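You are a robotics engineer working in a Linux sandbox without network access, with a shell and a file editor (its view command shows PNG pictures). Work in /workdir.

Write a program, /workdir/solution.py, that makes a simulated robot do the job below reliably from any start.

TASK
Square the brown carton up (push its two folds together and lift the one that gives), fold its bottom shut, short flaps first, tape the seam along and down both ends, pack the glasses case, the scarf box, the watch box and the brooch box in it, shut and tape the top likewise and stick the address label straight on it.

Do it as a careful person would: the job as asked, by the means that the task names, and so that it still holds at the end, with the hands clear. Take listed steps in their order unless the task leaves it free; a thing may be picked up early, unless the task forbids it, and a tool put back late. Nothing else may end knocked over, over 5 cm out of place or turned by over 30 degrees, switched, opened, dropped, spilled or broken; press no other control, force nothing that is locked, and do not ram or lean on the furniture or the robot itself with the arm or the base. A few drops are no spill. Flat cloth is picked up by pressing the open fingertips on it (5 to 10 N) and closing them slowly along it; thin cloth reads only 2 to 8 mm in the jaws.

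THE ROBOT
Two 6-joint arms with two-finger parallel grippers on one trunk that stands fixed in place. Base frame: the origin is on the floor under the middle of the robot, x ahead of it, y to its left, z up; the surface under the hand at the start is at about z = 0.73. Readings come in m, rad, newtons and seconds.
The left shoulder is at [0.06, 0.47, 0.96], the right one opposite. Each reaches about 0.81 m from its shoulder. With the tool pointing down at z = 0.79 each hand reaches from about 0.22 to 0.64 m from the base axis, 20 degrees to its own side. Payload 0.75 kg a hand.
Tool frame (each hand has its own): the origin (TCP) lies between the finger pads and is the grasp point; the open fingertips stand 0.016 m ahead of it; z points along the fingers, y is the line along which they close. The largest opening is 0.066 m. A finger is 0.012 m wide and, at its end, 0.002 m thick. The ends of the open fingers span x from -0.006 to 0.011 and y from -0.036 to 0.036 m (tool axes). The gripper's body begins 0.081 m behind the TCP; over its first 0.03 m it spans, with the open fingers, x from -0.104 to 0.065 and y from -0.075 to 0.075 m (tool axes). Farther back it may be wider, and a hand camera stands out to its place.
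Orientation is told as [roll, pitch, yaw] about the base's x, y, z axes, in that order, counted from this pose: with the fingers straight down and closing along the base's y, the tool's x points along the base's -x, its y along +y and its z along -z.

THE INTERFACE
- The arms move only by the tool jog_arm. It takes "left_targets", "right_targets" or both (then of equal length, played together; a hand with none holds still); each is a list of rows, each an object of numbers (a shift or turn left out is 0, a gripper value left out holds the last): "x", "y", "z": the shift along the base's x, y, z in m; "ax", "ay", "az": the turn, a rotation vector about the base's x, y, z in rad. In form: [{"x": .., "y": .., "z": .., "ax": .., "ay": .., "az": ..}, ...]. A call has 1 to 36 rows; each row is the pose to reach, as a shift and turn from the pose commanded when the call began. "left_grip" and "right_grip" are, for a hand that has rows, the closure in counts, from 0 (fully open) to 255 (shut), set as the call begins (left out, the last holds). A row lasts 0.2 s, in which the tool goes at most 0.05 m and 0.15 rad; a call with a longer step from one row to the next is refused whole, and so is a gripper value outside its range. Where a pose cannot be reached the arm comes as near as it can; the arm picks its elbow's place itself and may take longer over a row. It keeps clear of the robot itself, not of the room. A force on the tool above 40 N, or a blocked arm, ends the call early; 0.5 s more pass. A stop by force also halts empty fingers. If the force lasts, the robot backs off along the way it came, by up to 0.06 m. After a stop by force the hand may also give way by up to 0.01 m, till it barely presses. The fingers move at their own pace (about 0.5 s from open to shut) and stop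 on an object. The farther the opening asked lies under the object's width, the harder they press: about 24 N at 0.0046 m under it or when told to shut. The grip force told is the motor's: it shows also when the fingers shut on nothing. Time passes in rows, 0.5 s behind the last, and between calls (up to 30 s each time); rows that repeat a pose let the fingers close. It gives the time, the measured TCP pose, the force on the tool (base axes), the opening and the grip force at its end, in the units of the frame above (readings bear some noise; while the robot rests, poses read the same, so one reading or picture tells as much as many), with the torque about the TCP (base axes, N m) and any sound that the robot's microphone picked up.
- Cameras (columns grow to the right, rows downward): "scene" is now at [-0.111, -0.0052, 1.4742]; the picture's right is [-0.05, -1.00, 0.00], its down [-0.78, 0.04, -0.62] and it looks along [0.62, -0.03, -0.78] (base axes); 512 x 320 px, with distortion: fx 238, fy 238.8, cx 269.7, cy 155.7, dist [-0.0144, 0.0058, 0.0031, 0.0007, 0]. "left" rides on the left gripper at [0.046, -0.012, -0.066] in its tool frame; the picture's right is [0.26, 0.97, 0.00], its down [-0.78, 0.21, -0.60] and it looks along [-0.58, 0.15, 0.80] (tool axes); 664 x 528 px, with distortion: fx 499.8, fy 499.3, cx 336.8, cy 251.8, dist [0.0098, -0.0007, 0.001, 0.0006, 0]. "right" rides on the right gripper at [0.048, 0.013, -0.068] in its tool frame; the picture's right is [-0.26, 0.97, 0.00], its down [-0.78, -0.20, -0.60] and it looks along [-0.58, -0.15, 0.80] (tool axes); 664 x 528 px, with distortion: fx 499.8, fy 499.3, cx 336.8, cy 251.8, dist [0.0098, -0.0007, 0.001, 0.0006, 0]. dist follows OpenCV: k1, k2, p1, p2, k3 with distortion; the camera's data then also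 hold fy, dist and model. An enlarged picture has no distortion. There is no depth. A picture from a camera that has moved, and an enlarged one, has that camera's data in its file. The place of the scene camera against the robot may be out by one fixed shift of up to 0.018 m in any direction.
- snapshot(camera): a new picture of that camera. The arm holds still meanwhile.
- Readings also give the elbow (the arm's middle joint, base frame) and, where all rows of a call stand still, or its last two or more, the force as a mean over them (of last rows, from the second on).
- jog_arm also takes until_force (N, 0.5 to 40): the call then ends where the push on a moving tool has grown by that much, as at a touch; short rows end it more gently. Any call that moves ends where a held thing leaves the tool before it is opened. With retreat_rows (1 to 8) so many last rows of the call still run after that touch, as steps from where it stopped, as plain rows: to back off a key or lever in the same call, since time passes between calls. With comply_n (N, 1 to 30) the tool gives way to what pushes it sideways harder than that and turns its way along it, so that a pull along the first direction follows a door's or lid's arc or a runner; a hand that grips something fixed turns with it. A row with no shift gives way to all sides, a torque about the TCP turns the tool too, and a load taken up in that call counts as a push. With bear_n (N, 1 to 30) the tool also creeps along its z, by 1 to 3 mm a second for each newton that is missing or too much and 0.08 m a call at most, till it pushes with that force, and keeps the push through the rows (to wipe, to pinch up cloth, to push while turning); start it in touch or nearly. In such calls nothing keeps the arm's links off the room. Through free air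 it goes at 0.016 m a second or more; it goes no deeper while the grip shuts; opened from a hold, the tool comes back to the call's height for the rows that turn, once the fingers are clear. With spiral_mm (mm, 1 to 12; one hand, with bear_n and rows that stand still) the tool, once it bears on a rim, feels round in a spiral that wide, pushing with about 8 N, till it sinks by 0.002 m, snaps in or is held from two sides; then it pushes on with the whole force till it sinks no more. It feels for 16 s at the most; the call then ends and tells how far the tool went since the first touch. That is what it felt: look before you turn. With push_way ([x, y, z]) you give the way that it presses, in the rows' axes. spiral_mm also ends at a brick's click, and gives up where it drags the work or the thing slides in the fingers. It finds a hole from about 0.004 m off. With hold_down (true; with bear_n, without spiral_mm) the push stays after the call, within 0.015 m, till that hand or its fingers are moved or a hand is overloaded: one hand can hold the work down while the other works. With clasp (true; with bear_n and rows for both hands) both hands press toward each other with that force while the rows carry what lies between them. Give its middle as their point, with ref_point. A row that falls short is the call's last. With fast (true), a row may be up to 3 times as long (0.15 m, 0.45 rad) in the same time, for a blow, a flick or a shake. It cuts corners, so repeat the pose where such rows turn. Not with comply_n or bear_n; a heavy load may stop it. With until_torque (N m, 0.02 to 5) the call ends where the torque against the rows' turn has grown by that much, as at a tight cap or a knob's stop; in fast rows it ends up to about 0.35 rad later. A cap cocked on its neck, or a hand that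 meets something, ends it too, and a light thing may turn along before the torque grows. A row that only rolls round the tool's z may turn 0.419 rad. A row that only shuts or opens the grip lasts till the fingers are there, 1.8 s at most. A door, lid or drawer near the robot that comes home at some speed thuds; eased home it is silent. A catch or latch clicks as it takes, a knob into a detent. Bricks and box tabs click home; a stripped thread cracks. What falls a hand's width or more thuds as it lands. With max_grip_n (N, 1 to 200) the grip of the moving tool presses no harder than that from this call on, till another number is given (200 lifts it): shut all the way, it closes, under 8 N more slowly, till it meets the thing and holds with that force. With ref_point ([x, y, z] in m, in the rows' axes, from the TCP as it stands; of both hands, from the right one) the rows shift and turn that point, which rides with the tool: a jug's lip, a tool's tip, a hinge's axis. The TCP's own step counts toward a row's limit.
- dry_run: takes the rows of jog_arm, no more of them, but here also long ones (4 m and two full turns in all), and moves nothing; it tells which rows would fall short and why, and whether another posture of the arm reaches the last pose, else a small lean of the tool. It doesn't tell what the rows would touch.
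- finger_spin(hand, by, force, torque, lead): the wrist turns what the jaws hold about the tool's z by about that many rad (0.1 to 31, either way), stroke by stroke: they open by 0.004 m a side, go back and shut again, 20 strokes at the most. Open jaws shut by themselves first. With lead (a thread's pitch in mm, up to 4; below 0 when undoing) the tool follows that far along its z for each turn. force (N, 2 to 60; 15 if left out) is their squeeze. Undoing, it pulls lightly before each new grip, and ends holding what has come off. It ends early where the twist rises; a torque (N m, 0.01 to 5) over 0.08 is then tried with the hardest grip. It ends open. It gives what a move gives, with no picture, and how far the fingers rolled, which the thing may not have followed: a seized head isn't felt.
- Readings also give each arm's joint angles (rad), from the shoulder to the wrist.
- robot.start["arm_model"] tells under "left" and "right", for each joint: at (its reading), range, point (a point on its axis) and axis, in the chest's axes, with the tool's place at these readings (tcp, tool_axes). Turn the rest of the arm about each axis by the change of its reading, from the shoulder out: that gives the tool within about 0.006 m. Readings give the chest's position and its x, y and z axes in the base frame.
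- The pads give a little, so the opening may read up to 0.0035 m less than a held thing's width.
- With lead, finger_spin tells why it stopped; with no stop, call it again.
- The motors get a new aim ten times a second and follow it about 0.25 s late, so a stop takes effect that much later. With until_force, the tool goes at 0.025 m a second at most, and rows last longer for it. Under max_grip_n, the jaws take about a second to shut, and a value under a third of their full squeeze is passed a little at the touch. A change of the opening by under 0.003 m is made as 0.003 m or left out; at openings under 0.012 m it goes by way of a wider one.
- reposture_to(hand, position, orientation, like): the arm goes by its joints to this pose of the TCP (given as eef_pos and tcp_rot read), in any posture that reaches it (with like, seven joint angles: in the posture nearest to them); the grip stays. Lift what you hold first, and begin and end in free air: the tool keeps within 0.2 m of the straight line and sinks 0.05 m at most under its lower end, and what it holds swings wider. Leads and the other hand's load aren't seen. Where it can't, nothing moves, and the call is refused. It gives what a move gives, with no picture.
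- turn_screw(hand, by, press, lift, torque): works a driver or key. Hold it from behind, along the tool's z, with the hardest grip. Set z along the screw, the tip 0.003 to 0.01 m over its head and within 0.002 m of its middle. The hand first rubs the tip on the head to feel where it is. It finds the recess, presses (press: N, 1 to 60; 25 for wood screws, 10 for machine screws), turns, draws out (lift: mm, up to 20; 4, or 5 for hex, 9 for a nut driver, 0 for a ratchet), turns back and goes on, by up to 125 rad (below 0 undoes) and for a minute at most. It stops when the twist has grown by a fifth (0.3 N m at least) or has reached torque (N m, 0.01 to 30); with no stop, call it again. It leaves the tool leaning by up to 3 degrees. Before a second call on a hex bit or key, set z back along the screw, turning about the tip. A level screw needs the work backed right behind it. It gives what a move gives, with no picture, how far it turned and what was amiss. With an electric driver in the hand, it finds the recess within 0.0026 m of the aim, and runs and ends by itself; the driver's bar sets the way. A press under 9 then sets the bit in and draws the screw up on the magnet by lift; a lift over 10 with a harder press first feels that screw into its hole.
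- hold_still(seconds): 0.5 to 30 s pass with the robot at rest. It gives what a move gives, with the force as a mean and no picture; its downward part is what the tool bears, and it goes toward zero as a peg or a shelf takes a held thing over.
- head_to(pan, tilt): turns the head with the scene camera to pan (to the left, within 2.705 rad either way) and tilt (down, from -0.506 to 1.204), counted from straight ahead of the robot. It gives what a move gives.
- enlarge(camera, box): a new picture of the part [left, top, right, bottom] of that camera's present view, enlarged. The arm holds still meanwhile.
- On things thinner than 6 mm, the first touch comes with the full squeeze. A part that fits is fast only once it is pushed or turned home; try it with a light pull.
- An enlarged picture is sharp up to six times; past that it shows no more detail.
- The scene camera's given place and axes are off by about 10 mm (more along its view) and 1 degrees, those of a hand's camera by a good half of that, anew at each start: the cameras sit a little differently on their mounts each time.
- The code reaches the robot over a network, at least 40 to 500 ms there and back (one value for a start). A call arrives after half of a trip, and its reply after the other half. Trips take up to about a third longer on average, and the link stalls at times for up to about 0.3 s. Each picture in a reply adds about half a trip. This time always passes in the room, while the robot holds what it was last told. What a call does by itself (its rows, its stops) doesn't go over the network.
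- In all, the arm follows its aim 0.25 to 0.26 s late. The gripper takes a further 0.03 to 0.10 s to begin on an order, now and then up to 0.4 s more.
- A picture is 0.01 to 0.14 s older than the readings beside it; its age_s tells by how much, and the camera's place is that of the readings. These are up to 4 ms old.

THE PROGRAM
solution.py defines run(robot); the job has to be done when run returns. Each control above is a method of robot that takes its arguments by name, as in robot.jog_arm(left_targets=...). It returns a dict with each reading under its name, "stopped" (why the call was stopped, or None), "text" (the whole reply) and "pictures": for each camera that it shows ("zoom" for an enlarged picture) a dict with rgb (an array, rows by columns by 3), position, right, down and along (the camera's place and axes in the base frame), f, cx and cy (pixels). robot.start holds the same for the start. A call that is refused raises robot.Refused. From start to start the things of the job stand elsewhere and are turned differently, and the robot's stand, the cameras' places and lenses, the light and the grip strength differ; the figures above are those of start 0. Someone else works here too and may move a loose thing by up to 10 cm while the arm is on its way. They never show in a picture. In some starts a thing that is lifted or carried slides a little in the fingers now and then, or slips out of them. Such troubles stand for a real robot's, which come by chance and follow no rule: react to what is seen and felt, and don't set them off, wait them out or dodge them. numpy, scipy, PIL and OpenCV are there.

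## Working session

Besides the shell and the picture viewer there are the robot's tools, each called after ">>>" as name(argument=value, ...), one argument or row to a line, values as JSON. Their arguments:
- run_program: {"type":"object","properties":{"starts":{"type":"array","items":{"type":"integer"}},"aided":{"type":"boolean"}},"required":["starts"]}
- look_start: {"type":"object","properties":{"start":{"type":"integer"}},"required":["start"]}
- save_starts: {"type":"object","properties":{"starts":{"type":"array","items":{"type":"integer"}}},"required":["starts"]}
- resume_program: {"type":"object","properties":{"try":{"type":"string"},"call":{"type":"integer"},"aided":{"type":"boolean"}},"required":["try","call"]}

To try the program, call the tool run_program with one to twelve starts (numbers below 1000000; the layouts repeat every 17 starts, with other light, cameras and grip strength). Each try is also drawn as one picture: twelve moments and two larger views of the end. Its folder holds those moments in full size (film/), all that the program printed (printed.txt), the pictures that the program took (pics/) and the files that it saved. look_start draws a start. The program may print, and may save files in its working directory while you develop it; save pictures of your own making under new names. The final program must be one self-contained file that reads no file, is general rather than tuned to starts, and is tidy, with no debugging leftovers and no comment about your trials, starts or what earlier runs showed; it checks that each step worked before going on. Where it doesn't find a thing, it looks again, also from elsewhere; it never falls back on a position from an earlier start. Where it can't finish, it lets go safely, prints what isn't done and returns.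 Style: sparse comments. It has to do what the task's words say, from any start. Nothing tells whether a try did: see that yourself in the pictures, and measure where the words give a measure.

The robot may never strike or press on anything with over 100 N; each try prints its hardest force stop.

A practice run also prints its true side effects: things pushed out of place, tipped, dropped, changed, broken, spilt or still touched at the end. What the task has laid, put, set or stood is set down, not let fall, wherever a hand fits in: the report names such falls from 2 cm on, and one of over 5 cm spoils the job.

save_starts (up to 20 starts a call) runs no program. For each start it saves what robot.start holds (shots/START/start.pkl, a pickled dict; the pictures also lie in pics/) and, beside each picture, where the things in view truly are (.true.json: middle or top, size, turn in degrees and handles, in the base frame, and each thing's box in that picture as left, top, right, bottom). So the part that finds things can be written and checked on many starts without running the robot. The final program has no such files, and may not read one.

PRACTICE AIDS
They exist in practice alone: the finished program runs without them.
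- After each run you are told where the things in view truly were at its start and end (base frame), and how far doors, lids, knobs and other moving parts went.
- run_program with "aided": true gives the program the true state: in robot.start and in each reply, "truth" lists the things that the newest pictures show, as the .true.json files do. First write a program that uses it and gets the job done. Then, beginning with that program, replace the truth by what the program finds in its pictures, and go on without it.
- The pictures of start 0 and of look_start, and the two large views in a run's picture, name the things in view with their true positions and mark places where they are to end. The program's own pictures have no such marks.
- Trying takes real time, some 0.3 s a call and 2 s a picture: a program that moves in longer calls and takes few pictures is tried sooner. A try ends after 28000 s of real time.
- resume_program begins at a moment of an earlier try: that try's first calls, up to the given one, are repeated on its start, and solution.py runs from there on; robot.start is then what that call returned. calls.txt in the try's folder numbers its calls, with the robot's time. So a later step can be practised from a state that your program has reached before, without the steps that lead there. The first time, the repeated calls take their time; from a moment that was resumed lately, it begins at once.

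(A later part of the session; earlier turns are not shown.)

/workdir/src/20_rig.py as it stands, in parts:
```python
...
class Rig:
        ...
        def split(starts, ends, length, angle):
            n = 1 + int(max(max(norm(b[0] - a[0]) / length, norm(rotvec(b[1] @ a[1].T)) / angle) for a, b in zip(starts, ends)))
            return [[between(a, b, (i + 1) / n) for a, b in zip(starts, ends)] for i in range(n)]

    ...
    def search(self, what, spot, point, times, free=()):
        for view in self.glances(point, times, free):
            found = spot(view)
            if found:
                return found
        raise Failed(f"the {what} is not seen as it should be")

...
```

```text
truly, at the start (base frame, m): brown carton middle [0.474, -0.123, 0.732], turned -88.0 degrees; glasses case middle [0.405, 0.118, 0.748], turned -89.0 degrees; brown carton inside top [0.43, -0.125, 0.818], turned -88.0 degrees; scarf box middle [0.506, 0.125, 0.745], turned -87.0 degrees; watch box middle [0.312, 0.147, 0.75], turned -97.0 degrees; brooch box middle [0.47, 0.269, 0.744], turned 126.0 degrees; address label middle [0.632, 0.178, 0.805], turned -73.0 degrees; brown carton left bottom flap middle [0.383, -0.091, 0.739], turned to 0.0 degrees (shut 90.0, open 0.0); brown carton front bottom flap middle [0.381, -0.126, 0.732], turned to 0.0 degrees (shut 90.0, open 0.0); brown carton back bottom flap middle [0.386, -0.296, 0.742], turned to 0.0 degrees (shut 90.0, open 0.0); brown carton left wall middle [0.473, -0.088, 0.739], turned to 2.0 degrees (shut 90.0, open 0.0); phone bridge middle [0.517, 0.345, 0.747], turned -90.0 degrees; brown carton back wall middle [0.48, -0.293, 0.742], turned to 178.0 degrees (shut 90.0, open 0.0); light bar middle [0.517, 0.409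, 0.752], turned 0.0 degrees; label feeder middle [0.657, 0.186, 0.767], turned -73.0 degrees; brown carton left top flap middle [0.563, -0.085, 0.739], turned to 0.0 degrees (shut 90.0, open 0.0)
truly, at the end (base frame, m): brown carton middle [0.37, -0.131, 0.732], turned -92.0 degrees; glasses case middle [0.405, 0.118, 0.748], turned -89.0 degrees; scarf box middle [0.506, 0.125, 0.745], turned -87.0 degrees; watch box middle [0.312, 0.147, 0.75], turned -97.0 degrees; brooch box middle [0.47, 0.269, 0.744], turned 126.0 degrees; address label middle [0.632, 0.178, 0.805], turned -73.0 degrees; battery pack middle [0.342, 0.54, 0.753], turned -86.0 degrees; side rail middle [0.517, 0.512, 0.747], turned -90.0 degrees; light bar middle [0.517, 0.461, 0.752], turned 0.0 degrees; side rail middle [0.517, 0.562, 0.747], turned -90.0 degrees; purple turntable middle [0.332, 0.705, 0.739], turned -90.0 degrees; light bar middle [0.517, 0.409, 0.752], turned 0.0 degrees; bar rest middle [0.517, 0.45, 0.736], turned -90.0 degrees; red tape gun middle [0.477, -0.503, 0.759], turned 15.0 degrees; orange t-shirt middle [0.54, -0.759, 0.76], its own corners (two of the hem, then the upper outer ends) [[0.553, -0.793, 0.737], [0.557, -0.766, 0.731], [0.625, -0.701, 0.731], [0.439, -0.787, 0.731]], the middle of its top edge [0.522, -0.715, 0.732], 21% lying open; phone bridge middle [0.517, 0.345, 0.747], turned -90.0 degrees
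truly, parts that move: brown carton left bottom flap turns from 90 (shut) to 0 (open) degrees: 0 at the start, 0 to 0 on the way, 0 at the end; brown carton front bottom flap turns from 90 (shut) to 0 (open) degrees: 0 at the start, 0 to 0 on the way, 0 at the end; brown carton back bottom flap turns from 90 (shut) to 0 (open) degrees: 0 at the start, 0 to 0.2 on the way, 0.2 at the end; brown carton left wall turns from 90 (shut) to 0 (open) degrees: 2 at the start, 2 to 135 on the way, 93.1 at the end; brown carton back wall turns from 90 (shut) to 0 (open) degrees: 178 at the start, 45 to 178 on the way, 86.9 at the end; brown carton left top flap turns from 90 (shut) to 0 (open) degrees: 0 at the start, 0 to 0 on the way, 0 at the end; brown carton front top flap turns from 90 (shut) to 0 (open) degrees: 0 at the start, 0 to 0.2 on the way, 0 at the end; brown carton right bottom flap turns from 90 (shut) to 0 (open) degrees: -0 at the start, -0 to -0 on the way, -0 at the end
MARK 1:square_the_carton_up cpu 8 call 87 t=187.0
FAILED stand it on its top

start 28: the program ran to its end; ended at 968 s after 609 calls; force stops 0; side effects: none; picture: runs/110_start28/film.png
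truly, at the start (base frame, m): brown carton middle [0.487, -0.145, 0.732], turned -90.0 degrees; glasses case middle [0.448, 0.16, 0.748], turned 99.0 degrees; brown carton inside top [0.442, -0.145, 0.818], turned -90.0 degrees; scarf box middle [0.549, 0.12, 0.745], turned -71.0 degrees; watch box middle [0.34, 0.099, 0.75], turned -162.0 degrees; brooch box middle [0.35, 0.181, 0.744], turned 118.0 degrees; address label middle [0.65, 0.115, 0.805], turned -90.0 degrees; brown carton back bottom flap middle [0.393, -0.315, 0.742], turned to 0.0 degrees (shut 90.0, open 0.0); brown carton back wall middle [0.487, -0.315, 0.742], turned to 178.0 degrees (shut 90.0, open 0.0); brown carton front bottom flap middle [0.393, -0.145, 0.732], turned to 0.0 degrees (shut 90.0, open 0.0); brown carton left bottom flap middle [0.397, -0.11, 0.739], turned to 0.0 degrees (shut 90.0, open 0.0); brown carton left wall middle [0.487, -0.11, 0.739], turned to 2.0 degrees (shut 90.0, open 0.0); brown carton back top flap middle [0.581, -0.315, 0.742], turned to 0.0 degrees (shut 90.0, open 0.0); brown carton front top flap middle [0.581, -0.145, 0.732], turned to 0.0 degrees (shut 90.0, open 0.0); brown carton left top flap middle [0.577, -0.11, 0.739], turned to 0.0 degrees (shut 90.0, open 0.0); phone bridge middle [0.567, 0.295, 0.747], turned -90.0 degrees
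truly, at the end (base frame, m): brown carton middle [0.391, -0.249, 0.866], turned -22.0 degrees; glasses case middle [0.448, 0.16, 0.748], turned 99.0 degrees; brown carton inside top [0.424, -0.168, 0.911], turned -22.0 degrees; scarf box middle [0.549, 0.12, 0.745], turned -71.0 degrees; watch box middle [0.34, 0.099, 0.75], turned -162.0 degrees; brooch box middle [0.35, 0.181, 0.744], turned 118.0 degrees; address label middle [0.65, 0.115, 0.805], turned -90.0 degrees; battery pack middle [0.392, 0.49, 0.753], turned -86.0 degrees; purple turntable middle [0.382, 0.655, 0.739], turned -90.0 degrees; red tape gun middle [0.504, -0.565, 0.759], turned 10.0 degrees; side rail middle [0.567, 0.512, 0.747], turned -90.0 degrees; side rail middle [0.567, 0.462, 0.747], turned -90.0 degrees; light bar middle [0.567, 0.411, 0.752], turned 0.0 degrees; bar rest middle [0.567, 0.4, 0.736], turned -90.0 degrees; light bar middle [0.567, 0.359, 0.752], turned 0.0 degrees; orange t-shirt middle [0.59, -0.809, 0.76], its own corners (two of the hem, then the upper outer ends) [[0.603, -0.843, 0.737], [0.607, -0.816, 0.731], [0.675, -0.751, 0.731], [0.489, -0.837, 0.731]], the middle of its top edge [0.572, -0.765, 0.732], 21% lying open
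truly, parts that move: brown carton back bottom flap turns from 90 (shut) to 0 (open) degrees: 0 at the start, -6.6 to 90.3 on the way, 90.3 at the end; brown carton back wall turns from 90 (shut) to 0 (open) degrees: 178 at the start, 45 to 178 on the way, 89.9 at the end; brown carton front bottom flap turns from 90 (shut) to 0 (open) degrees: 0 at the start, -5.2 to 90.3 on the way, 89.6 at the end; brown carton left bottom flap turns from 90 (shut) to 0 (open) degrees: 0 at the start, 0 to 147.7 on the way, 90.1 at the end; brown carton left wall turns from 90 (shut) to 0 (open) degrees: 2 at the start, 2 to 135 on the way, 90.1 at the end; brown carton back top flap turns from 90 (shut) to 0 (open) degrees: 0 at the start, -3.1 to 3.2 on the way, -0 at the end; brown carton front top flap turns from 90 (shut) to 0 (open) degrees: 0 at the start, -2.8 to 5.5 on the way, 0.7 at the end; brown carton left top flap turns from 90 (shut) to 0 (open) degrees: 0 at the start, 0 to 0 on the way, 0 at the end
MARK off call 579 t=908.8
FAILED shut and tape the bottom

start 29: the program ran to its end; ended at 2013 s after 1037 calls; force stops 0; side effects: none; picture: runs/110_start29/film.png
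truly, at the start (base frame, m): brown carton middle [0.526, -0.181, 0.732], turned -92.0 degrees; glasses case middle [0.4, 0.048, 0.748], turned -96.0 degrees; brown carton inside top [0.481, -0.18, 0.818], turned -92.0 degrees; scarf box middle [0.484, 0.027, 0.745], turned -84.0 degrees; watch box middle [0.38, 0.186, 0.75], turned -165.0 degrees; brooch box middle [0.299, 0.089, 0.744], turned -105.0 degrees; address label middle [0.593, 0.072, 0.805], turned -73.0 degrees; brown carton front bottom flap middle [0.432, -0.178, 0.732], turned to 0.0 degrees (shut 90.0, open 0.0); brown carton back bottom flap middle [0.426, -0.348, 0.742], turned to 0.0 degrees (shut 90.0, open 0.0); brown carton left bottom flap middle [0.437, -0.143, 0.739], turned to 0.0 degrees (shut 90.0, open 0.0); phone bridge middle [0.517, 0.245, 0.747], turned -90.0 degrees; brown carton back wall middle [0.519, -0.351, 0.742], turned to 178.0 degrees (shut 90.0, open 0.0); brown carton left wall middle [0.527, -0.146, 0.739], turned to 2.0 degrees (shut 90.0, open 0.0); light bar middle [0.517, 0.309, 0.752], turned 0.0 degrees; label feeder middle [0.618, 0.08, 0.767], turned -73.0 degrees; light bar middle [0.517, 0.361, 0.752], turned 0.0 degrees
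truly, at the end (base frame, m): brown carton middle [0.381, -0.23, 0.782], turned 154.0 degrees; scarf box middle [0.365, -0.17, 0.752], turned -26.0 degrees; address label middle [0.43, -0.117, 0.835], turned -115.0 degrees; battery pack middle [0.342, 0.44, 0.753], turned -86.0 degrees; purple turntable middle [0.332, 0.605, 0.739], turned -90.0 degrees; red tape gun middle [0.482, -0.601, 0.759], turned 8.0 degrees; side rail middle [0.517, 0.462, 0.747], turned -90.0 degrees; side rail middle [0.517, 0.412, 0.747], turned -90.0 degrees; light bar middle [0.517, 0.361, 0.752], turned 0.0 degrees; bar rest middle [0.517, 0.35, 0.736], turned -90.0 degrees; light bar middle [0.517, 0.309, 0.752], turned 0.0 degrees; orange t-shirt middle [0.54, -0.859, 0.76], its own corners (two of the hem, then the upper outer ends) [[0.553, -0.893, 0.737], [0.557, -0.866, 0.731], [0.625, -0.801, 0.731], [0.439, -0.887, 0.731]], the middle of its top edge [0.522, -0.815, 0.732], 21% lying open; phone bridge middle [0.517, 0.245, 0.747], turned -90.0 degrees; slotted post middle [0.477, 0.84, 0.817], turned -90.0 degrees
truly, parts that move: brown carton front bottom flap turns from 90 (shut) to 0 (open) degrees: 0 at the start, -1.3 to 90.3 on the way, 90 at the end; brown carton back bottom flap turns from 90 (shut) to 0 (open) degrees: 0 at the start, -1.5 to 90.4 on the way, 90 at the end; brown carton left bottom flap turns from 90 (shut) to 0 (open) degrees: 0 at the start, 0 to 147.9 on the way, 89.7 at the end; brown carton back wall turns from 90 (shut) to 0 (open) degrees: 178 at the start, 45 to 178 on the way, 90.9 at the end; brown carton left wall turns from 90 (shut) to 0 (open) degrees: 2 at the start, 2 to 135 on the way, 89.1 at the end; brown carton right bottom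 flap turns from 90 (shut) to 0 (open) degrees: -0 at the start, -0 to 148.3 on the way, 89.7 at the end; brown carton left top flap turns from 90 (shut) to 0 (open) degrees: 0 at the start, 0 to 123.9 on the way, 90 at the end; brown carton front top flap turns from 90 (shut) to 0 (open) degrees: 0 at the start, -82.1 to 90.3 on the way, 89.4 at the end
MARK 12:stick_the_label_on cpu 3 call 1037 t=2012.4
label 0.9870903 [-7.536  0.797  0.   ] 1.5703221665010854

start 30: the program ran to its end; ended at 1799 s after 939 calls; force stops 0; side effects: none; picture: runs/110_start30/film.png
truly, at the start (base frame, m): brown carton middle [0.479, -0.192, 0.732], turned -76.0 degrees; glasses case middle [0.482, 0.044, 0.748], turned -85.0 degrees; brown carton inside top [0.436, -0.203, 0.818], turned -76.0 degrees; scarf box middle [0.558, 0.075, 0.745], turned -90.0 degrees; watch box middle [0.37, 0.037, 0.75], turned 113.0 degrees; brooch box middle [0.414, 0.268, 0.744], turned 5.0 degrees; address label middle [0.659, 0.137, 0.805], turned -87.0 degrees; brown carton left bottom flap middle [0.383, -0.18, 0.739], turned to 0.0 degrees (shut 90.0, open 0.0); brown carton front bottom flap middle [0.388, -0.215, 0.732], turned to 0.0 degrees (shut 90.0, open 0.0); brown carton left wall middle [0.47, -0.158, 0.739], turned to 2.0 degrees (shut 90.0, open 0.0); brown carton back bottom flap middle [0.43, -0.38, 0.742], turned to 0.0 degrees (shut 90.0, open 0.0); brown carton back wall middle [0.521, -0.356, 0.742], turned to 178.0 degrees (shut 90.0, open 0.0); brown carton left top flap middle [0.557, -0.136, 0.739], turned to 0.0 degrees (shut 90.0, open 0.0); brown carton front top flap middle [0.57, -0.169, 0.732], turned to 0.0 degrees (shut 90.0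, open 0.0); phone bridge middle [0.567, 0.295, 0.747], turned -90.0 degrees; light bar middle [0.567, 0.359, 0.752], turned 0.0 degrees
truly, at the end (base frame, m): brown carton middle [0.385, -0.229, 0.782], turned 159.0 degrees; watch box middle [0.476, -0.213, 0.757], turned 159.0 degrees; address label middle [0.659, 0.137, 0.805], turned -87.0 degrees; battery pack middle [0.392, 0.49, 0.753], turned -86.0 degrees; purple turntable middle [0.382, 0.655, 0.739], turned -90.0 degrees; red tape gun middle [0.518, -0.577, 0.759], turned 9.0 degrees; side rail middle [0.567, 0.512, 0.747], turned -90.0 degrees; side rail middle [0.567, 0.462, 0.747], turned -90.0 degrees; light bar middle [0.567, 0.411, 0.752], turned 0.0 degrees; bar rest middle [0.567, 0.4, 0.736], turned -90.0 degrees; light bar middle [0.567, 0.359, 0.752], turned 0.0 degrees; phone bridge middle [0.567, 0.295, 0.747], turned -90.0 degrees; orange t-shirt middle [0.59, -0.809, 0.76], its own corners (two of the hem, then the upper outer ends) [[0.603, -0.843, 0.737], [0.607, -0.816, 0.731], [0.675, -0.751, 0.731], [0.489, -0.837, 0.731]], the middle of its top edge [0.572, -0.765, 0.732], 21% lying open
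truly, parts that move: brown carton left bottom flap turns from 90 (shut) to 0 (open) degrees: 0 at the start, 0 to 147.8 on the way, 89.7 at the end; brown carton front bottom flap turns from 90 (shut) to 0 (open) degrees: 0 at the start, -1.5 to 90.3 on the way, 90 at the end; brown carton left wall turns from 90 (shut) to 0 (open) degrees: 2 at the start, 2 to 135 on the way, 91.5 at the end; brown carton back bottom flap turns from 90 (shut) to 0 (open) degrees: 0 at the start, -1.5 to 90.3 on the way, 90 at the end; brown carton back wall turns from 90 (shut) to 0 (open) degrees: 178 at the start, 45 to 178 on the way, 88.5 at the end; brown carton left top flap turns from 90 (shut) to 0 (open) degrees: 0 at the start, -1.5 to 126.1 on the way, 90 at the end; brown carton front top flap turns from 90 (shut) to 0 (open) degrees: 0 at the start, -82.9 to 90.3 on the way, 89.7 at the end; brown carton right bottom flap turns from 90 (shut) to 0 (open) degrees: -0 at the start, -0 to 148.5 on the way, 89.8 at the end
MARK gun call 887 t=1689.1
FAILED shut and tape the top

start 31: the program ran to its end; ended at 723 s after 437 calls; force stops 0; side effects: none; picture: runs/110_start31/film.png
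truly, at the start (base frame, m): brown carton middle [0.446, -0.089, 0.732], turned -91.0 degrees; glasses case middle [0.403, 0.155, 0.748], turned -89.0 degrees; brown carton inside top [0.402, -0.088, 0.818], turned -91.0 degrees; scarf box middle [0.5, 0.124, 0.745], turned -100.0 degrees; watch box middle [0.316, 0.108, 0.75], turned 19.0 degrees; brooch box middle [0.373, 0.298, 0.744], turned 133.0 degrees; address label middle [0.637, 0.143, 0.805], turned -112.0 degrees; phone bridge middle [0.517, 0.345, 0.747], turned -90.0 degrees; brown carton left bottom flap middle [0.357, -0.052, 0.739], turned to 0.0 degrees (shut 90.0, open 0.0); brown carton front bottom flap middle [0.352, -0.087, 0.732], turned to 0.0 degrees (shut 90.0, open 0.0); light bar middle [0.517, 0.409, 0.752], turned 0.0 degrees; brown carton left wall middle [0.447, -0.054, 0.739], turned to 2.0 degrees (shut 90.0, open 0.0); brown carton back bottom flap middle [0.349, -0.257, 0.742], turned to 0.0 degrees (shut 90.0, open 0.0); light bar middle [0.517, 0.461, 0.752], turned 0.0 degrees; bar rest middle [0.517, 0.45, 0.736], turned -90.0 degrees; label feeder middle [0.661, 0.133, 0.767], turned -112.0 degrees
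truly, at the end (base frame, m): brown carton middle [0.384, -0.248, 0.866], turned -23.0 degrees; glasses case middle [0.403, 0.155, 0.748], turned -89.0 degrees; brown carton inside top [0.417, -0.168, 0.911], turned -23.0 degrees; scarf box middle [0.5, 0.124, 0.745], turned -100.0 degrees; watch box middle [0.316, 0.108, 0.75], turned 19.0 degrees; brooch box middle [0.373, 0.298, 0.744], turned 133.0 degrees; address label middle [0.637, 0.143, 0.805], turned -112.0 degrees; battery pack middle [0.342, 0.54, 0.753], turned -86.0 degrees; side rail middle [0.517, 0.512, 0.747], turned -90.0 degrees; light bar middle [0.517, 0.461, 0.752], turned 0.0 degrees; side rail middle [0.517, 0.562, 0.747], turned -90.0 degrees; light bar middle [0.517, 0.409, 0.752], turned 0.0 degrees; bar rest middle [0.517, 0.45, 0.736], turned -90.0 degrees; orange t-shirt middle [0.54, -0.759, 0.76], its own corners (two of the hem, then the upper outer ends) [[0.553, -0.793, 0.737], [0.557, -0.766, 0.731], [0.625, -0.701, 0.731], [0.439, -0.787, 0.731]], the middle of its top edge [0.522, -0.715, 0.732], 21% lying open; phone bridge middle [0.517, 0.345, 0.747], turned -90.0 degrees; red tape gun middle [0.539, -0.457, 0.759], turned 18.0 degrees
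truly, parts that move: brown carton left bottom flap turns from 90 (shut) to 0 (open) degrees: 0 at the start, 0 to 148 on the way, 90.1 at the end; brown carton front bottom flap turns from 90 (shut) to 0 (open) degrees: 0 at the start, -1.5 to 90.3 on the way, 90.1 at the end; brown carton left wall turns from 90 (shut) to 0 (open) degrees: 2 at the start, 2 to 135 on the way, 89.4 at the end; brown carton back bottom flap turns from 90 (shut) to 0 (open) degrees: 0 at the start, -1.5 to 90.3 on the way, 90.3 at the end; brown carton left top flap turns from 90 (shut) to 0 (open) degrees: 0 at the start, 0 to 0 on the way, 0 at the end; brown carton front top flap turns from 90 (shut) to 0 (open) degrees: 0 at the start, -1.2 to 3.9 on the way, 0.9 at the end; brown carton back wall turns from 90 (shut) to 0 (open) degrees: 178 at the start, 45 to 178 on the way, 90.6 at the end; brown carton back top flap turns from 90 (shut) to 0 (open) degrees: 0 at the start, -1.2 to 3 on the way, 0.3 at the end
MARK off call 407 t=662.5
FAILED shut and tape the bottom

start 32: the program ran to its end; ended at 1726 s after 1011 calls; force stops 0; side effects: none; picture: runs/110_start32/film.png
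truly, at the start (base frame, m): brown carton middle [0.487, -0.145, 0.732], turned -90.0 degrees; glasses case middle [0.453, 0.105, 0.748], turned -89.0 degrees; brown carton inside top [0.442, -0.145, 0.818], turned -90.0 degrees; scarf box middle [0.55, 0.125, 0.745], turned 77.0 degrees; watch box middle [0.379, 0.24, 0.75], turned 13.0 degrees; brooch box middle [0.364, 0.044, 0.744], turned -54.0 degrees; address label middle [0.65, 0.115, 0.805], turned -90.0 degrees; brown carton front bottom flap middle [0.393, -0.145, 0.732], turned to 0.0 degrees (shut 90.0, open 0.0); brown carton left bottom flap middle [0.397, -0.11, 0.739], turned to 0.0 degrees (shut 90.0, open 0.0); brown carton back bottom flap middle [0.393, -0.315, 0.742], turned to 0.0 degrees (shut 90.0, open 0.0); brown carton left wall middle [0.487, -0.11, 0.739], turned to 2.0 degrees (shut 90.0, open 0.0); brown carton back wall middle [0.487, -0.315, 0.742], turned to 178.0 degrees (shut 90.0, open 0.0); phone bridge middle [0.567, 0.295, 0.747], turned -90.0 degrees; label feeder middle [0.676, 0.115, 0.767], turned -90.0 degrees; brown carton left top flap middle [0.577, -0.11, 0.739], turned to 0.0 degrees (shut 90.0, open 0.0); brown carton front top flap middle [0.581, -0.145, 0.732], turned to 0.0 degrees (shut 90.0, open 0.0)
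truly, at the end (base frame, m): brown carton middle [0.4, -0.239, 0.782], turned 155.0 degrees; brown carton inside top [0.437, -0.161, 0.738], turned 155.0 degrees; scarf box middle [0.387, -0.178, 0.752], turned 155.0 degrees; address label middle [0.65, 0.115, 0.805], turned -90.0 degrees; battery pack middle [0.392, 0.49, 0.753], turned -86.0 degrees; purple turntable middle [0.382, 0.655, 0.739], turned -90.0 degrees; red tape gun middle [0.517, -0.569, 0.759], turned 9.0 degrees; side rail middle [0.567, 0.512, 0.747], turned -90.0 degrees; side rail middle [0.567, 0.462, 0.747], turned -90.0 degrees; light bar middle [0.567, 0.411, 0.752], turned 0.0 degrees; bar rest middle [0.567, 0.4, 0.736], turned -90.0 degrees; light bar middle [0.567, 0.359, 0.752], turned 0.0 degrees; orange t-shirt middle [0.59, -0.809, 0.76], its own corners (two of the hem, then the upper outer ends) [[0.603, -0.843, 0.737], [0.607, -0.816, 0.731], [0.675, -0.751, 0.731], [0.489, -0.837, 0.731]], the middle of its top edge [0.572, -0.765, 0.732], 21% lying open; phone bridge middle [0.567, 0.295, 0.747], turned -90.0 degrees
truly, parts that move: brown carton front bottom flap turns from 90 (shut) to 0 (open) degrees: 0 at the start, -1.3 to 90.6 on the way, 90 at the end; brown carton left bottom flap turns from 90 (shut) to 0 (open) degrees: 0 at the start, 0 to 148.1 on the way, 89.7 at the end; brown carton back bottom flap turns from 90 (shut) to 0 (open) degrees: 0 at the start, -1.5 to 90.6 on the way, 90 at the end; brown carton left wall turns from 90 (shut) to 0 (open) degrees: 2 at the start, 2 to 135 on the way, 89.8 at the end; brown carton back wall turns from 90 (shut) to 0 (open) degrees: 178 at the start, 45 to 178 on the way, 90.2 at the end; brown carton left top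 flap turns from 90 (shut) to 0 (open) degrees: 0 at the start, -1.4 to 126.1 on the way, 90 at the end; brown carton front top flap turns from 90 (shut) to 0 (open) degrees: 0 at the start, -83.4 to 90.3 on the way, 90.1 at the end; brown carton right bottom flap turns from 90 (shut) to 0 (open) degrees: -0 at the start, -0 to 148.4 on the way, 89.9 at the end
MARK off call 982 t=1664.8
FAILED shut and tape the top

start 33: the program ran to its end; ended at 1448 s after 737 calls; force stops 0; side effects: none; picture: runs/110_start33/film.png
truly, at the start (base frame, m): brown carton middle [0.487, -0.145, 0.732], turned -90.0 degrees; glasses case middle [0.426, 0.251, 0.748], turned -81.0 degrees; brown carton inside top [0.442, -0.145, 0.818], turned -90.0 degrees; scarf box middle [0.557, 0.106, 0.745], turned 91.0 degrees; watch box middle [0.367, 0.055, 0.75], turned -88.0 degrees; brooch box middle [0.339, 0.245, 0.744], turned 41.0 degrees; address label middle [0.65, 0.115, 0.805], turned -90.0 degrees; brown carton front bottom flap middle [0.393, -0.145, 0.732], turned to 0.0 degrees (shut 90.0, open 0.0); brown carton left bottom flap middle [0.397, -0.11, 0.739], turned to 0.0 degrees (shut 90.0, open 0.0); brown carton back bottom flap middle [0.393, -0.315, 0.742], turned to 0.0 degrees (shut 90.0, open 0.0); brown carton left wall middle [0.487, -0.11, 0.739], turned to 2.0 degrees (shut 90.0, open 0.0); brown carton back wall middle [0.487, -0.315, 0.742], turned to 178.0 degrees (shut 90.0, open 0.0); phone bridge middle [0.567, 0.295, 0.747], turned -90.0 degrees; brown carton left top flap middle [0.577, -0.11, 0.739], turned to 0.0 degrees (shut 90.0, open 0.0); brown carton front top flap middle [0.581, -0.145, 0.732], turned to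 0.0 degrees (shut 90.0, open 0.0); light bar middle [0.567, 0.359, 0.752], turned 0.0 degrees
truly, at the end (base frame, m): brown carton middle [0.392, -0.237, 0.782], turned 155.0 degrees; brown carton inside top [0.429, -0.158, 0.738], turned 155.0 degrees; scarf box middle [0.374, -0.175, 0.752], turned -24.0 degrees; address label middle [0.441, -0.119, 0.835], turned -113.0 degrees; battery pack middle [0.392, 0.49, 0.753], turned -86.0 degrees; purple turntable middle [0.382, 0.655, 0.739], turned -90.0 degrees; red tape gun middle [0.523, -0.566, 0.759], turned 7.0 degrees; side rail middle [0.567, 0.512, 0.747], turned -90.0 degrees; side rail middle [0.567, 0.462, 0.747], turned -90.0 degrees; light bar middle [0.567, 0.411, 0.752], turned 0.0 degrees; bar rest middle [0.567, 0.4, 0.736], turned -90.0 degrees; light bar middle [0.567, 0.359, 0.752], turned 0.0 degrees; orange t-shirt middle [0.59, -0.809, 0.76], its own corners (two of the hem, then the upper outer ends) [[0.603, -0.843, 0.737], [0.607, -0.816, 0.731], [0.675, -0.751, 0.731], [0.489, -0.837, 0.731]], the middle of its top edge [0.572, -0.765, 0.732], 21% lying open; phone bridge middle [0.567, 0.295, 0.747], turned -90.0 degrees
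truly, parts that move: brown carton front bottom flap turns from 90 (shut) to 0 (open) degrees: 0 at the start, -4.2 to 90.3 on the way, 90 at the end; brown carton left bottom flap turns from 90 (shut) to 0 (open) degrees: 0 at the start, 0 to 146.9 on the way, 89.7 at the end; brown carton back bottom flap turns from 90 (shut) to 0 (open) degrees: 0 at the start, -5.4 to 90.3 on the way, 90 at the end; brown carton left wall turns from 90 (shut) to 0 (open) degrees: 2 at the start, 2 to 135 on the way, 88.1 at the end; brown carton back wall turns from 90 (shut) to 0 (open) degrees: 178 at the start, 45 to 178 on the way, 91.9 at the end; brown carton left top flap turns from 90 (shut) to 0 (open) degrees: 0 at the start, 0 to 123.6 on the way, 90 at the end; brown carton front top flap turns from 90 (shut) to 0 (open) degrees: 0 at the start, -82.1 to 90.3 on the way, 90 at the end; brown carton right bottom flap turns from 90 (shut) to 0 (open) degrees: -0 at the start, -0 to 146.4 on the way, 89.7 at the end
MARK 12:stick_the_label_on cpu 3 call 737 t=1447.8
label 0.98018545 [1.279 0.538 0.   ] 1.1485760543181243

start 34: the program ran to its end; ended at 877 s after 469 calls; force stops 0; side effects: none; picture: runs/110_start34/film.png
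truly, at the start (base frame, m): brown carton middle [0.343, -0.168, 0.732], turned -78.0 degrees; glasses case middle [0.329, 0.08, 0.748], turned -64.0 degrees; brown carton inside top [0.299, -0.177, 0.818], turned -78.0 degrees; scarf box middle [0.525, -0.018, 0.745], turned -105.0 degrees; watch box middle [0.261, 0.271, 0.75], turned 139.0 degrees; brooch box middle [0.442, 0.182, 0.744], turned 65.0 degrees; address label middle [0.556, 0.183, 0.805], turned -104.0 degrees; brown carton back top flap middle [0.47, -0.315, 0.742], turned to 0.0 degrees (shut 90.0, open 0.0); brown carton back wall middle [0.378, -0.334, 0.742], turned to 178.0 degrees (shut 90.0, open 0.0); brown carton front top flap middle [0.435, -0.148, 0.732], turned to 0.0 degrees (shut 90.0, open 0.0); brown carton back bottom flap middle [0.286, -0.353, 0.742], turned to 0.0 degrees (shut 90.0, open 0.0); brown carton left top flap middle [0.424, -0.115, 0.739], turned to 0.0 degrees (shut 90.0, open 0.0); brown carton left wall middle [0.336, -0.134, 0.739], turned to 2.0 degrees (shut 90.0, open 0.0); brown carton front bottom flap middle [0.251, -0.187, 0.732], turned to 0.0 degrees (shut 90.0, open 0.0); brown carton left bottom flap middle [0.248, -0.152, 0.739], turned to 0.0 degrees (shut 90.0, open 0.0); red tape gun middle [0.486, -0.506, 0.759], turned 17.0 degrees
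truly, at the end (base frame, m): brown carton middle [0.369, -0.248, 0.866], turned -22.0 degrees; glasses case middle [0.328, 0.081, 0.748], turned -64.0 degrees; brown carton inside top [0.402, -0.167, 0.911], turned -22.0 degrees; scarf box middle [0.525, -0.018, 0.745], turned -105.0 degrees; watch box middle [0.261, 0.271, 0.75], turned 139.0 degrees; brooch box middle [0.442, 0.182, 0.744], turned 65.0 degrees; address label middle [0.556, 0.183, 0.805], turned -104.0 degrees; battery pack middle [0.292, 0.49, 0.753], turned -86.0 degrees; side rail middle [0.467, 0.512, 0.747], turned -90.0 degrees; side rail middle [0.467, 0.462, 0.747], turned -90.0 degrees; purple turntable middle [0.282, 0.655, 0.739], turned -90.0 degrees; light bar middle [0.467, 0.411, 0.752], turned 0.0 degrees; bar rest middle [0.467, 0.4, 0.736], turned -90.0 degrees; light bar middle [0.467, 0.359, 0.752], turned 0.0 degrees; orange t-shirt middle [0.49, -0.809, 0.76], its own corners (two of the hem, then the upper outer ends) [[0.504, -0.843, 0.737], [0.507, -0.816, 0.731], [0.575, -0.751, 0.731], [0.389, -0.837, 0.731]], the middle of its top edge [0.472, -0.765, 0.732], 21% lying open; red tape gun middle [0.489, -0.5, 0.759], turned 19.0 degrees
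truly, parts that move: brown carton back top flap turns from 90 (shut) to 0 (open) degrees: 0 at the start, -1.9 to 0.8 on the way, 0.6 at the end; brown carton back wall turns from 90 (shut) to 0 (open) degrees: 178 at the start, 45 to 178 on the way, 90.8 at the end; brown carton front top flap turns from 90 (shut) to 0 (open) degrees: 0 at the start, 0 to 3.7 on the way, 2 at the end; brown carton back bottom flap turns from 90 (shut) to 0 (open) degrees: 0 at the start, -1.9 to 90.3 on the way, 90.3 at the end; brown carton left top flap turns from 90 (shut) to 0 (open) degrees: 0 at the start, 0 to 0 on the way, 0 at the end; brown carton left wall turns from 90 (shut) to 0 (open) degrees: 2 at the start, 2 to 135 on the way, 89.2 at the end; brown carton front bottom flap turns from 90 (shut) to 0 (open) degrees: 0 at the start, -1.5 to 90.3 on the way, 89.4 at the end; brown carton left bottom flap turns from 90 (shut) to 0 (open) degrees: 0 at the start, 0 to 148 on the way, 90 at the end
MARK gun call 419 t=777.4
FAILED shut and tape the bottom

start 35: the program ran to its end; ended at 2011 s after 1003 calls; force stops 0; side effects: none; picture: runs/110_start35/film.png
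truly, at the start (base frame, m): brown carton middle [0.437, -0.145, 0.732], turned -90.0 degrees; glasses case middle [0.403, 0.105, 0.748], turned -89.0 degrees; brown carton inside top [0.392, -0.145, 0.818], turned -90.0 degrees; scarf box middle [0.487, 0.105, 0.745], turned -92.0 degrees; watch box middle [0.303, 0.233, 0.75], turned -132.0 degrees; brooch box middle [0.282, 0.145, 0.744], turned -100.0 degrees; address label middle [0.6, 0.115, 0.805], turned -90.0 degrees; brown carton front bottom flap middle [0.343, -0.145, 0.732], turned to 0.0 degrees (shut 90.0, open 0.0); brown carton left bottom flap middle [0.347, -0.11, 0.739], turned to 0.0 degrees (shut 90.0, open 0.0); brown carton back bottom flap middle [0.343, -0.315, 0.742], turned to 0.0 degrees (shut 90.0, open 0.0); brown carton left wall middle [0.437, -0.11, 0.739], turned to 2.0 degrees (shut 90.0, open 0.0); brown carton back wall middle [0.437, -0.315, 0.742], turned to 178.0 degrees (shut 90.0, open 0.0); brown carton front top flap middle [0.531, -0.145, 0.732], turned to 0.0 degrees (shut 90.0, open 0.0); brown carton left top flap middle [0.527, -0.11, 0.739], turned to 0.0 degrees (shut 90.0, open 0.0); brown carton back top flap middle [0.531, -0.315, 0.742], turned to 0.0 degrees (shut 90.0, open 0.0); phone bridge middle [0.517, 0.295, 0.747], turned -90.0 degrees
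truly, at the end (base frame, m): brown carton middle [0.391, -0.239, 0.782], turned 155.0 degrees; brown carton inside top [0.428, -0.161, 0.738], turned 155.0 degrees; scarf box middle [0.371, -0.175, 0.752], turned -24.0 degrees; address label middle [0.6, 0.115, 0.805], turned -90.0 degrees; battery pack middle [0.342, 0.49, 0.753], turned -86.0 degrees; purple turntable middle [0.332, 0.655, 0.739], turned -90.0 degrees; red tape gun middle [0.458, -0.555, 0.759], turned 8.0 degrees; side rail middle [0.517, 0.512, 0.747], turned -90.0 degrees; side rail middle [0.517, 0.462, 0.747], turned -90.0 degrees; light bar middle [0.517, 0.411, 0.752], turned 0.0 degrees; bar rest middle [0.517, 0.4, 0.736], turned -90.0 degrees; light bar middle [0.517, 0.359, 0.752], turned 0.0 degrees; orange t-shirt middle [0.54, -0.809, 0.76], its own corners (two of the hem, then the upper outer ends) [[0.553, -0.843, 0.737], [0.557, -0.816, 0.731], [0.625, -0.751, 0.731], [0.439, -0.837, 0.731]], the middle of its top edge [0.522, -0.765, 0.732], 21% lying open; phone bridge middle [0.517, 0.295, 0.747], turned -90.0 degrees
truly, parts that move: brown carton front bottom flap turns from 90 (shut) to 0 (open) degrees: 0 at the start, -1.4 to 90.3 on the way, 90 at the end; brown carton left bottom flap turns from 90 (shut) to 0 (open) degrees: 0 at the start, 0 to 147.2 on the way, 89.7 at the end; brown carton back bottom flap turns from 90 (shut) to 0 (open) degrees: 0 at the start, -2.3 to 90.3 on the way, 90 at the end; brown carton left wall turns from 90 (shut) to 0 (open) degrees: 2 at the start, 2 to 135 on the way, 88.4 at the end; brown carton back wall turns from 90 (shut) to 0 (open) degrees: 178 at the start, 45 to 178 on the way, 91.6 at the end; brown carton front top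 flap turns from 90 (shut) to 0 (open) degrees: 0 at the start, -84.9 to 90.3 on the way, 90 at the end; brown carton left top flap turns from 90 (shut) to 0 (open) degrees: 0 at the start, 0 to 126.2 on the way, 89.7 at the end; brown carton back top flap turns from 90 (shut) to 0 (open) degrees: 0 at the start, -83.1 to 90.3 on the way, 89.9 at the end
MARK gun call 942 t=1888.6
FAILED shut and tape the top
```

```bash
cd /workdir; for k in 24 25 26 27 28 29 30 31 32 33 34 35; do echo "== $k"; grep -E "Trouble|again|Packing on|Carrying on|CRASH|Error|FAILED" runs/110_start$k/log.txt | cut -c1-110 | uniq -c | head -12; done; tail -12 runs/110_start24/log.txt | cut -c1-160
```

```text
== 24
      1 CRASH /90_job.py", line 71, in attempt
      1 AttributeError: 'NoneType' object has no attribute 'sample'
== 25
      3 Trouble: the carton does not open
      1 FAILED square the carton up
== 26
      1 Squaring again: stopped in row 20 (right hand): the arm was blocked (hand on something outside); the commanded
      1 Squaring again: stopped in row 4 (right hand): the arm was blocked (hand on something outside); the commanded 
      1 Squaring again: stopped in row 23 (right hand): the arm was blocked (hand on something outside); the commanded
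      1 Squaring again: stopped in row 19 (right hand): the arm was blocked (hand on something outside); the commanded
== 27
      3 Trouble: the carton is not seen as it should be
      1 FAILED stand it on its top
== 28
      1    give -5.0   give -4.7   give -5.0   give -5.0   give -5.0   give -5.0   give -5.0   give -5.0Trouble: the r
      1    give -5.0Trouble: the roller does not come to bear on the carton
      1    give -5.0   give -5.0   give -5.0   give -5.0   give -5.0   give -5.0   give -5.0   give -5.0Trouble: the r
      1 FAILED shut and tape the bottom
== 29
      1 Trouble: the carton is not seen as it should be
      1    give -5.0Trouble: the roller does not come to bear on the carton
== 30
      2 Trouble: the carton is not seen as it should be
      1    give -5.0   give -5.0   give -5.0   give -5.0   give -5.0   give -5.0   give -5.0   give -5.0Trouble: the r
      1 FAILED shut and tape the top
== 31
      1    give -5.0   give -4.5   give -5.0   give -5.0   give -5.0   give -5.0   give -5.0   give -5.0Trouble: the r
      1    give -5.0   give -3.5   give -5.0   give -3.6   give -3.6   give -5.0   give -5.0   give -5.0Trouble: the r
      1    give -5.0Trouble: the roller does not come to bear on the carton
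      1 FAILED shut and tape the bottom
== 32
      2    give -5.0   give -5.0   give -5.0   give -5.0   give -5.0   give -5.0   give -5.0   give -5.0Trouble: the r
      1 Packing on: stopped in row 5 (left hand): the held thing left the tool; the commanded pose is now the measured
      1    give -4.7   give -2.9   give -3.6   give -5.0   give -5.0   give -5.0   give -5.0   give -5.0Trouble: the r
      1    give -4.7   give -5.0   give -5.0   give -5.0   give -5.0   give -5.0Trouble: the roller does not come to b
      1    give -5.0   give -5.0   give -5.0Trouble: the roller does not come to bear on the carton
      1 FAILED shut and tape the top
== 33
      1 Packing on: stopped in row 5 (left hand): the held thing left the tool; the commanded pose is now the measured
== 34
      1    give -5.0   give -5.0   give -5.0   give -5.0   give -5.0   give -5.0   give -5.0   give -5.0Trouble: the r
      1    give -5.0   give -5.0   give -5.0   give -5.0Trouble: the roller does not come to bear on the carton
      1    give -5.0   give -5.0   give -5.0   give -5.0   give -5.0   give -5.0   give -5.0   give -5.0Trouble: the r
      1 FAILED shut and tape the bottom
== 35
      2    give -5.0   give -5.0   give -5.0   give -5.0   give -5.0   give -5.0   give -5.0   give -5.0Trouble: the r
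      1    give -5.0   give -5.0   give -5.0   give -5.0Trouble: the roller does not come to bear on the carton
      1    give -4.5   give -4.3   give -5.0   give -5.0   give -5.0   give -5.0   give -5.0   give -5.0Trouble: the r
      1    give -5.0Trouble: the roller does not come to bear on the carton
      1 FAILED shut and tape the top
                                          ~~~~^^^^^^^^^^^
  File "/workdir/src/90_job.py", line 28, in seal
    tape_seam(rig, not held)
    ~~~~~~~~~^^^^^^^^^^^^^^^
  File "/workdir/src/60_tape.py", line 332, in tape_seam
    far = far if far.all() else end_taped(rig, box, 1)
                                ~~~~~~~~~^^^^^^^^^^^^^
  File "/workdir/src/60_tape.py", line 316, in end_taped
    rig.walls = getattr(rig, "walls", []) + [view.sample(plane(box.at(end * (LONG / 2 + BOARD), .07, .015), -Z * .0005, -box.across * .0005, 200, 280))]; cv2.im
                                             ^^^^^^^^^^^
AttributeError: 'NoneType' object has no attribute 'sample'
```

```bash
cd /workdir && cat > dev/tab.py <<'E'
import re,sys,glob
for d in sorted(glob.glob(f'/workdir/runs/{sys.argv[1]}_*'),key=lambda d:int(d.split('start')[1])):
    T=open(d+'/log.txt').read(); k=d.split('start')[1]; pos=[m.start() for m in re.finditer('MARK gun',T)]
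    for a,b in zip(pos,pos[1:]+[len(T)]):
        top='MARK 6' in T[:a]
        p=re.sub(r'\.(?=[ \]])','',re.split(r'MARK \d',T[a:b])[0]); call=re.search(r'call (\d+)',p)[1]
        g=lambda tag:[[list(map(int,x.split())) for x in m] for m in re.findall(tag+r' w\S+ n \[([^\]]*)\] rock \S+ TRUE \[([^\]]*)\] err \[([^\]]*)\] axis \[([^\]]*)\]',p)]
        c=[m for m in re.findall(r'cells \[([^\]]*)\]',p)]; c=[''.join('#' if float(x)>(.12 if len(m.split())==3 else .2) else '.' for x in m.split()) for m in c]
        s=''
        if g('arrived'): s+=f"arr e{g('arrived')[0][2]} "
        u=g('up')
        if u: s+=f"far T{u[0][1]} e{u[0][2]} ax{u[0][3][0]} "
        w=g('wall')
        if w: s+=f"| near z {[x[1][2] for x in w]} y {[x[1][1] for x in w]} e{w[-1][2]} ax{w[-1][3]}"
        t=re.search('Trouble: (.*)',p)
        print(k,'T' if top else 'B',call,re.sub(' +',' ',s).replace("'",'').replace(',',''),*c[:3],t[1][:30] if t else '')
E
python dev/tab.py 110
```

```text
24 B 183 arr e[-6 0 4] far T[137 1 -4] e[2 -1 1] ax1 | near z [-14 -38 -63] y [-2 -1 -2] e[0 0 -1] ax[-1 4] ### ########## ### 
24 T 588 arr e[-4 1 4] far T[138 6 -6] e[3 -1 1] ax-1 | near z [-13 -37 -64] y [12 11 12] e[3 2 -2] ax[0 1] 
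26 B 261 arr e[-3 0 4] far T[137 0 -1] e[3 -1 -2] ax-1 | near z [0 -24 -51] y [-3 -5 -7] e[-1 -2 0] ax[-3 7] ### ########## ### 
26 T 651 arr e[-4 1 3] far T[137 0 -1] e[1 0 -1] ax1 | near z [13 13 13] y [6 5 1] e[-3 -7 7] ax[0 11] ### ########## ..# 
26 T 772 arr e[-4 1 4] | near z [-7 -29 -54] y [-2 -3 -1] e[-1 0 -1] ax[0 5] ########## ### 
28 B 197 arr e[-4 0 3] far T[137 -1 -2] e[2 -1 -1] ax-1  .........# the roller does not come to be
28 B 275 arr e[-4 1 3] far T[129 3 10] e[4 -1 -1] ax-3  ########## the roller does not come to be
28 B 401 arr e[-3 0 1] far T[137 3 -3] e[3 0 -1] ax-1 | near z [-5 -30 -57] y [-5 -3 -5] e[-2 1 0] ax[0 6] ### ########## ##. 
28 B 510 arr e[-6 1 4] | near z [12 13 12] y [2 4 2] e[-4 -2 9] ax[0 13] ########## ##. 
28 B 564 arr e[-4 0 3]  the roller does not come to be
29 B 156 arr e[-3 0 3] far T[138 1 -2] e[2 -1 -1] ax0 | near z [-1 -25 -50] y [-10 -10 -10] e[-2 -2 -1] ax[-2 7] ### ########## ### 
29 T 573 arr e[-4 1 3] far T[136 -2 -3] e[4 -1 -2] ax0 | near z [12 13 11] y [7 4 -7] e[-5 -8 6] ax[-3 14] ### ########## ..# 
29 T 691 arr e[-1 0 0]  ########## the carton is not seen as it s
29 T 747 arr e[-6 1 6] far T[137 -5 -5] e[1 -1 -1] ax1  ########## the roller does not come to be
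29 T 824 arr e[-3 1 3] far T[137 0 -3] e[4 0 -2] ax-2 | near z [11 13 12] y [8 8 4] e[-3 -5 7] ax[-1 11] ### ########## ..# 
29 T 945 arr e[-4 1 3] | near z [-5 -28 -54] y [2 4 4] e[-2 1 0] ax[0 5] ########## ### 
30 B 189 arr e[-4 0 4] far T[136 2 -5] e[1 -1 -1] ax2 | near z [-5 -28 -55] y [-9 -11 -9] e[-2 -1 0] ax[2 7] ### ########## ### 
30 T 675 arr e[-3 1 4] far T[136 0 -4] e[2 0 -1] ax1  ########## the carton is not seen as it s
30 T 789 arr e[-3 1 3] far T[138 -2 -3] e[2 -1 -1] ax1  ########## the carton is not seen as it s
30 T 887 arr e[-2 1 3] far T[137 3 -7] e[1 0 -1] ax1  the roller does not come to be
31 B 156 arr e[-4 0 5] far T[137 -2 -4] e[2 -1 -1] ax0  .........# the roller does not come to be
31 B 241 arr e[-3 0 3] far T[138 -1 -4] e[2 -1 -1] ax-1  .........# the roller does not come to be
31 B 324 arr e[-4 0 4] far T[137 0 -2] e[3 -1 -1] ax-1  the roller does not come to be
32 B 165 arr e[-5 1 4] far T[135 4 4] e[2 -1 -1] ax0  .........# the roller does not come to be
32 B 248 arr e[-3 1 4] far T[138 3 -6] e[2 -1 -1] ax-1  .........# the roller does not come to be
32 B 329 arr e[-5 0 4] far T[137 3 -1] e[4 -1 -1] ax-2 | near z [4 -22 -50] y [-5 -9 -9] e[-1 -2 0] ax[-2 6] ### ########## ### 
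32 T 727 arr e[-5 1 4] far T[137 0 -4] e[1 0 -1] ax1  .........# the roller does not come to be
32 T 820 arr e[-4 1 4] far T[138 0 -4] e[3 0 -1] ax-2  .........# the roller does not come to be
32 T 904 arr e[-2 1 4] far T[137 0 -3] e[2 0 -1] ax-1  the roller does not come to be
33 B 165 arr e[-3 0 2] far T[136 6 -14] e[5 0 0] ax-2 | near z [-8 -33 -59] y [-4 -9 -20] e[12 -6 -1] ax[-10 -5] ### ########## ### 
33 T 592 arr e[-3 1 3] far T[137 -2 -3] e[4 0 -1] ax-2 | near z [3 -24 -51] y [2 2 2] e[-1 0 -1] ax[-1 5] ### ########## ### 
34 B 166 arr e[-4 0 4] far T[138 -2 -4] e[0 -1 -1] ax2 | near z [1 -24 -51] y [-7 -10 -7] e[-2 -1 -1] ax[0 7] ### ########## ##. 
34 B 288 arr e[-3 0 4]  ########## the roller does not come to be
34 B 350 arr e[-4 0 4] far T[135 4 4] e[3 -1 -2] ax-1  ########## the roller does not come to be
34 B 419 arr e[-4 0 3] far T[138 3 -1] e[2 -1 -1] ax0  the roller does not come to be
35 B 162 arr e[-4 0 3] far T[137 4 3] e[3 -1 0] ax0  ########## the roller does not come to be
35 B 279 arr e[-3 0 3] far T[130 7 8] e[3 -1 -2] ax-1  ########## the roller does not come to be
35 B 393 arr e[-2 0 3] far T[135 5 3] e[3 -1 -2] ax0 | near z [-4 -29 -55] y [-5 -5 -5] e[-1 -2 0] ax[-1 6] ### ########## ### 
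35 T 774 arr e[-3 1 3] far T[138 -1 -3] e[4 -1 -1] ax-3  .........# the roller does not come to be
35 T 854 arr e[-4 1 4] far T[137 0 0] e[4 0 -1] ax-2  .........# the roller does not come to be
35 T 942 arr e[-3 1 3] far T[137 -1 -3] e[4 0 -1] ax-3  the roller does not come to be
```

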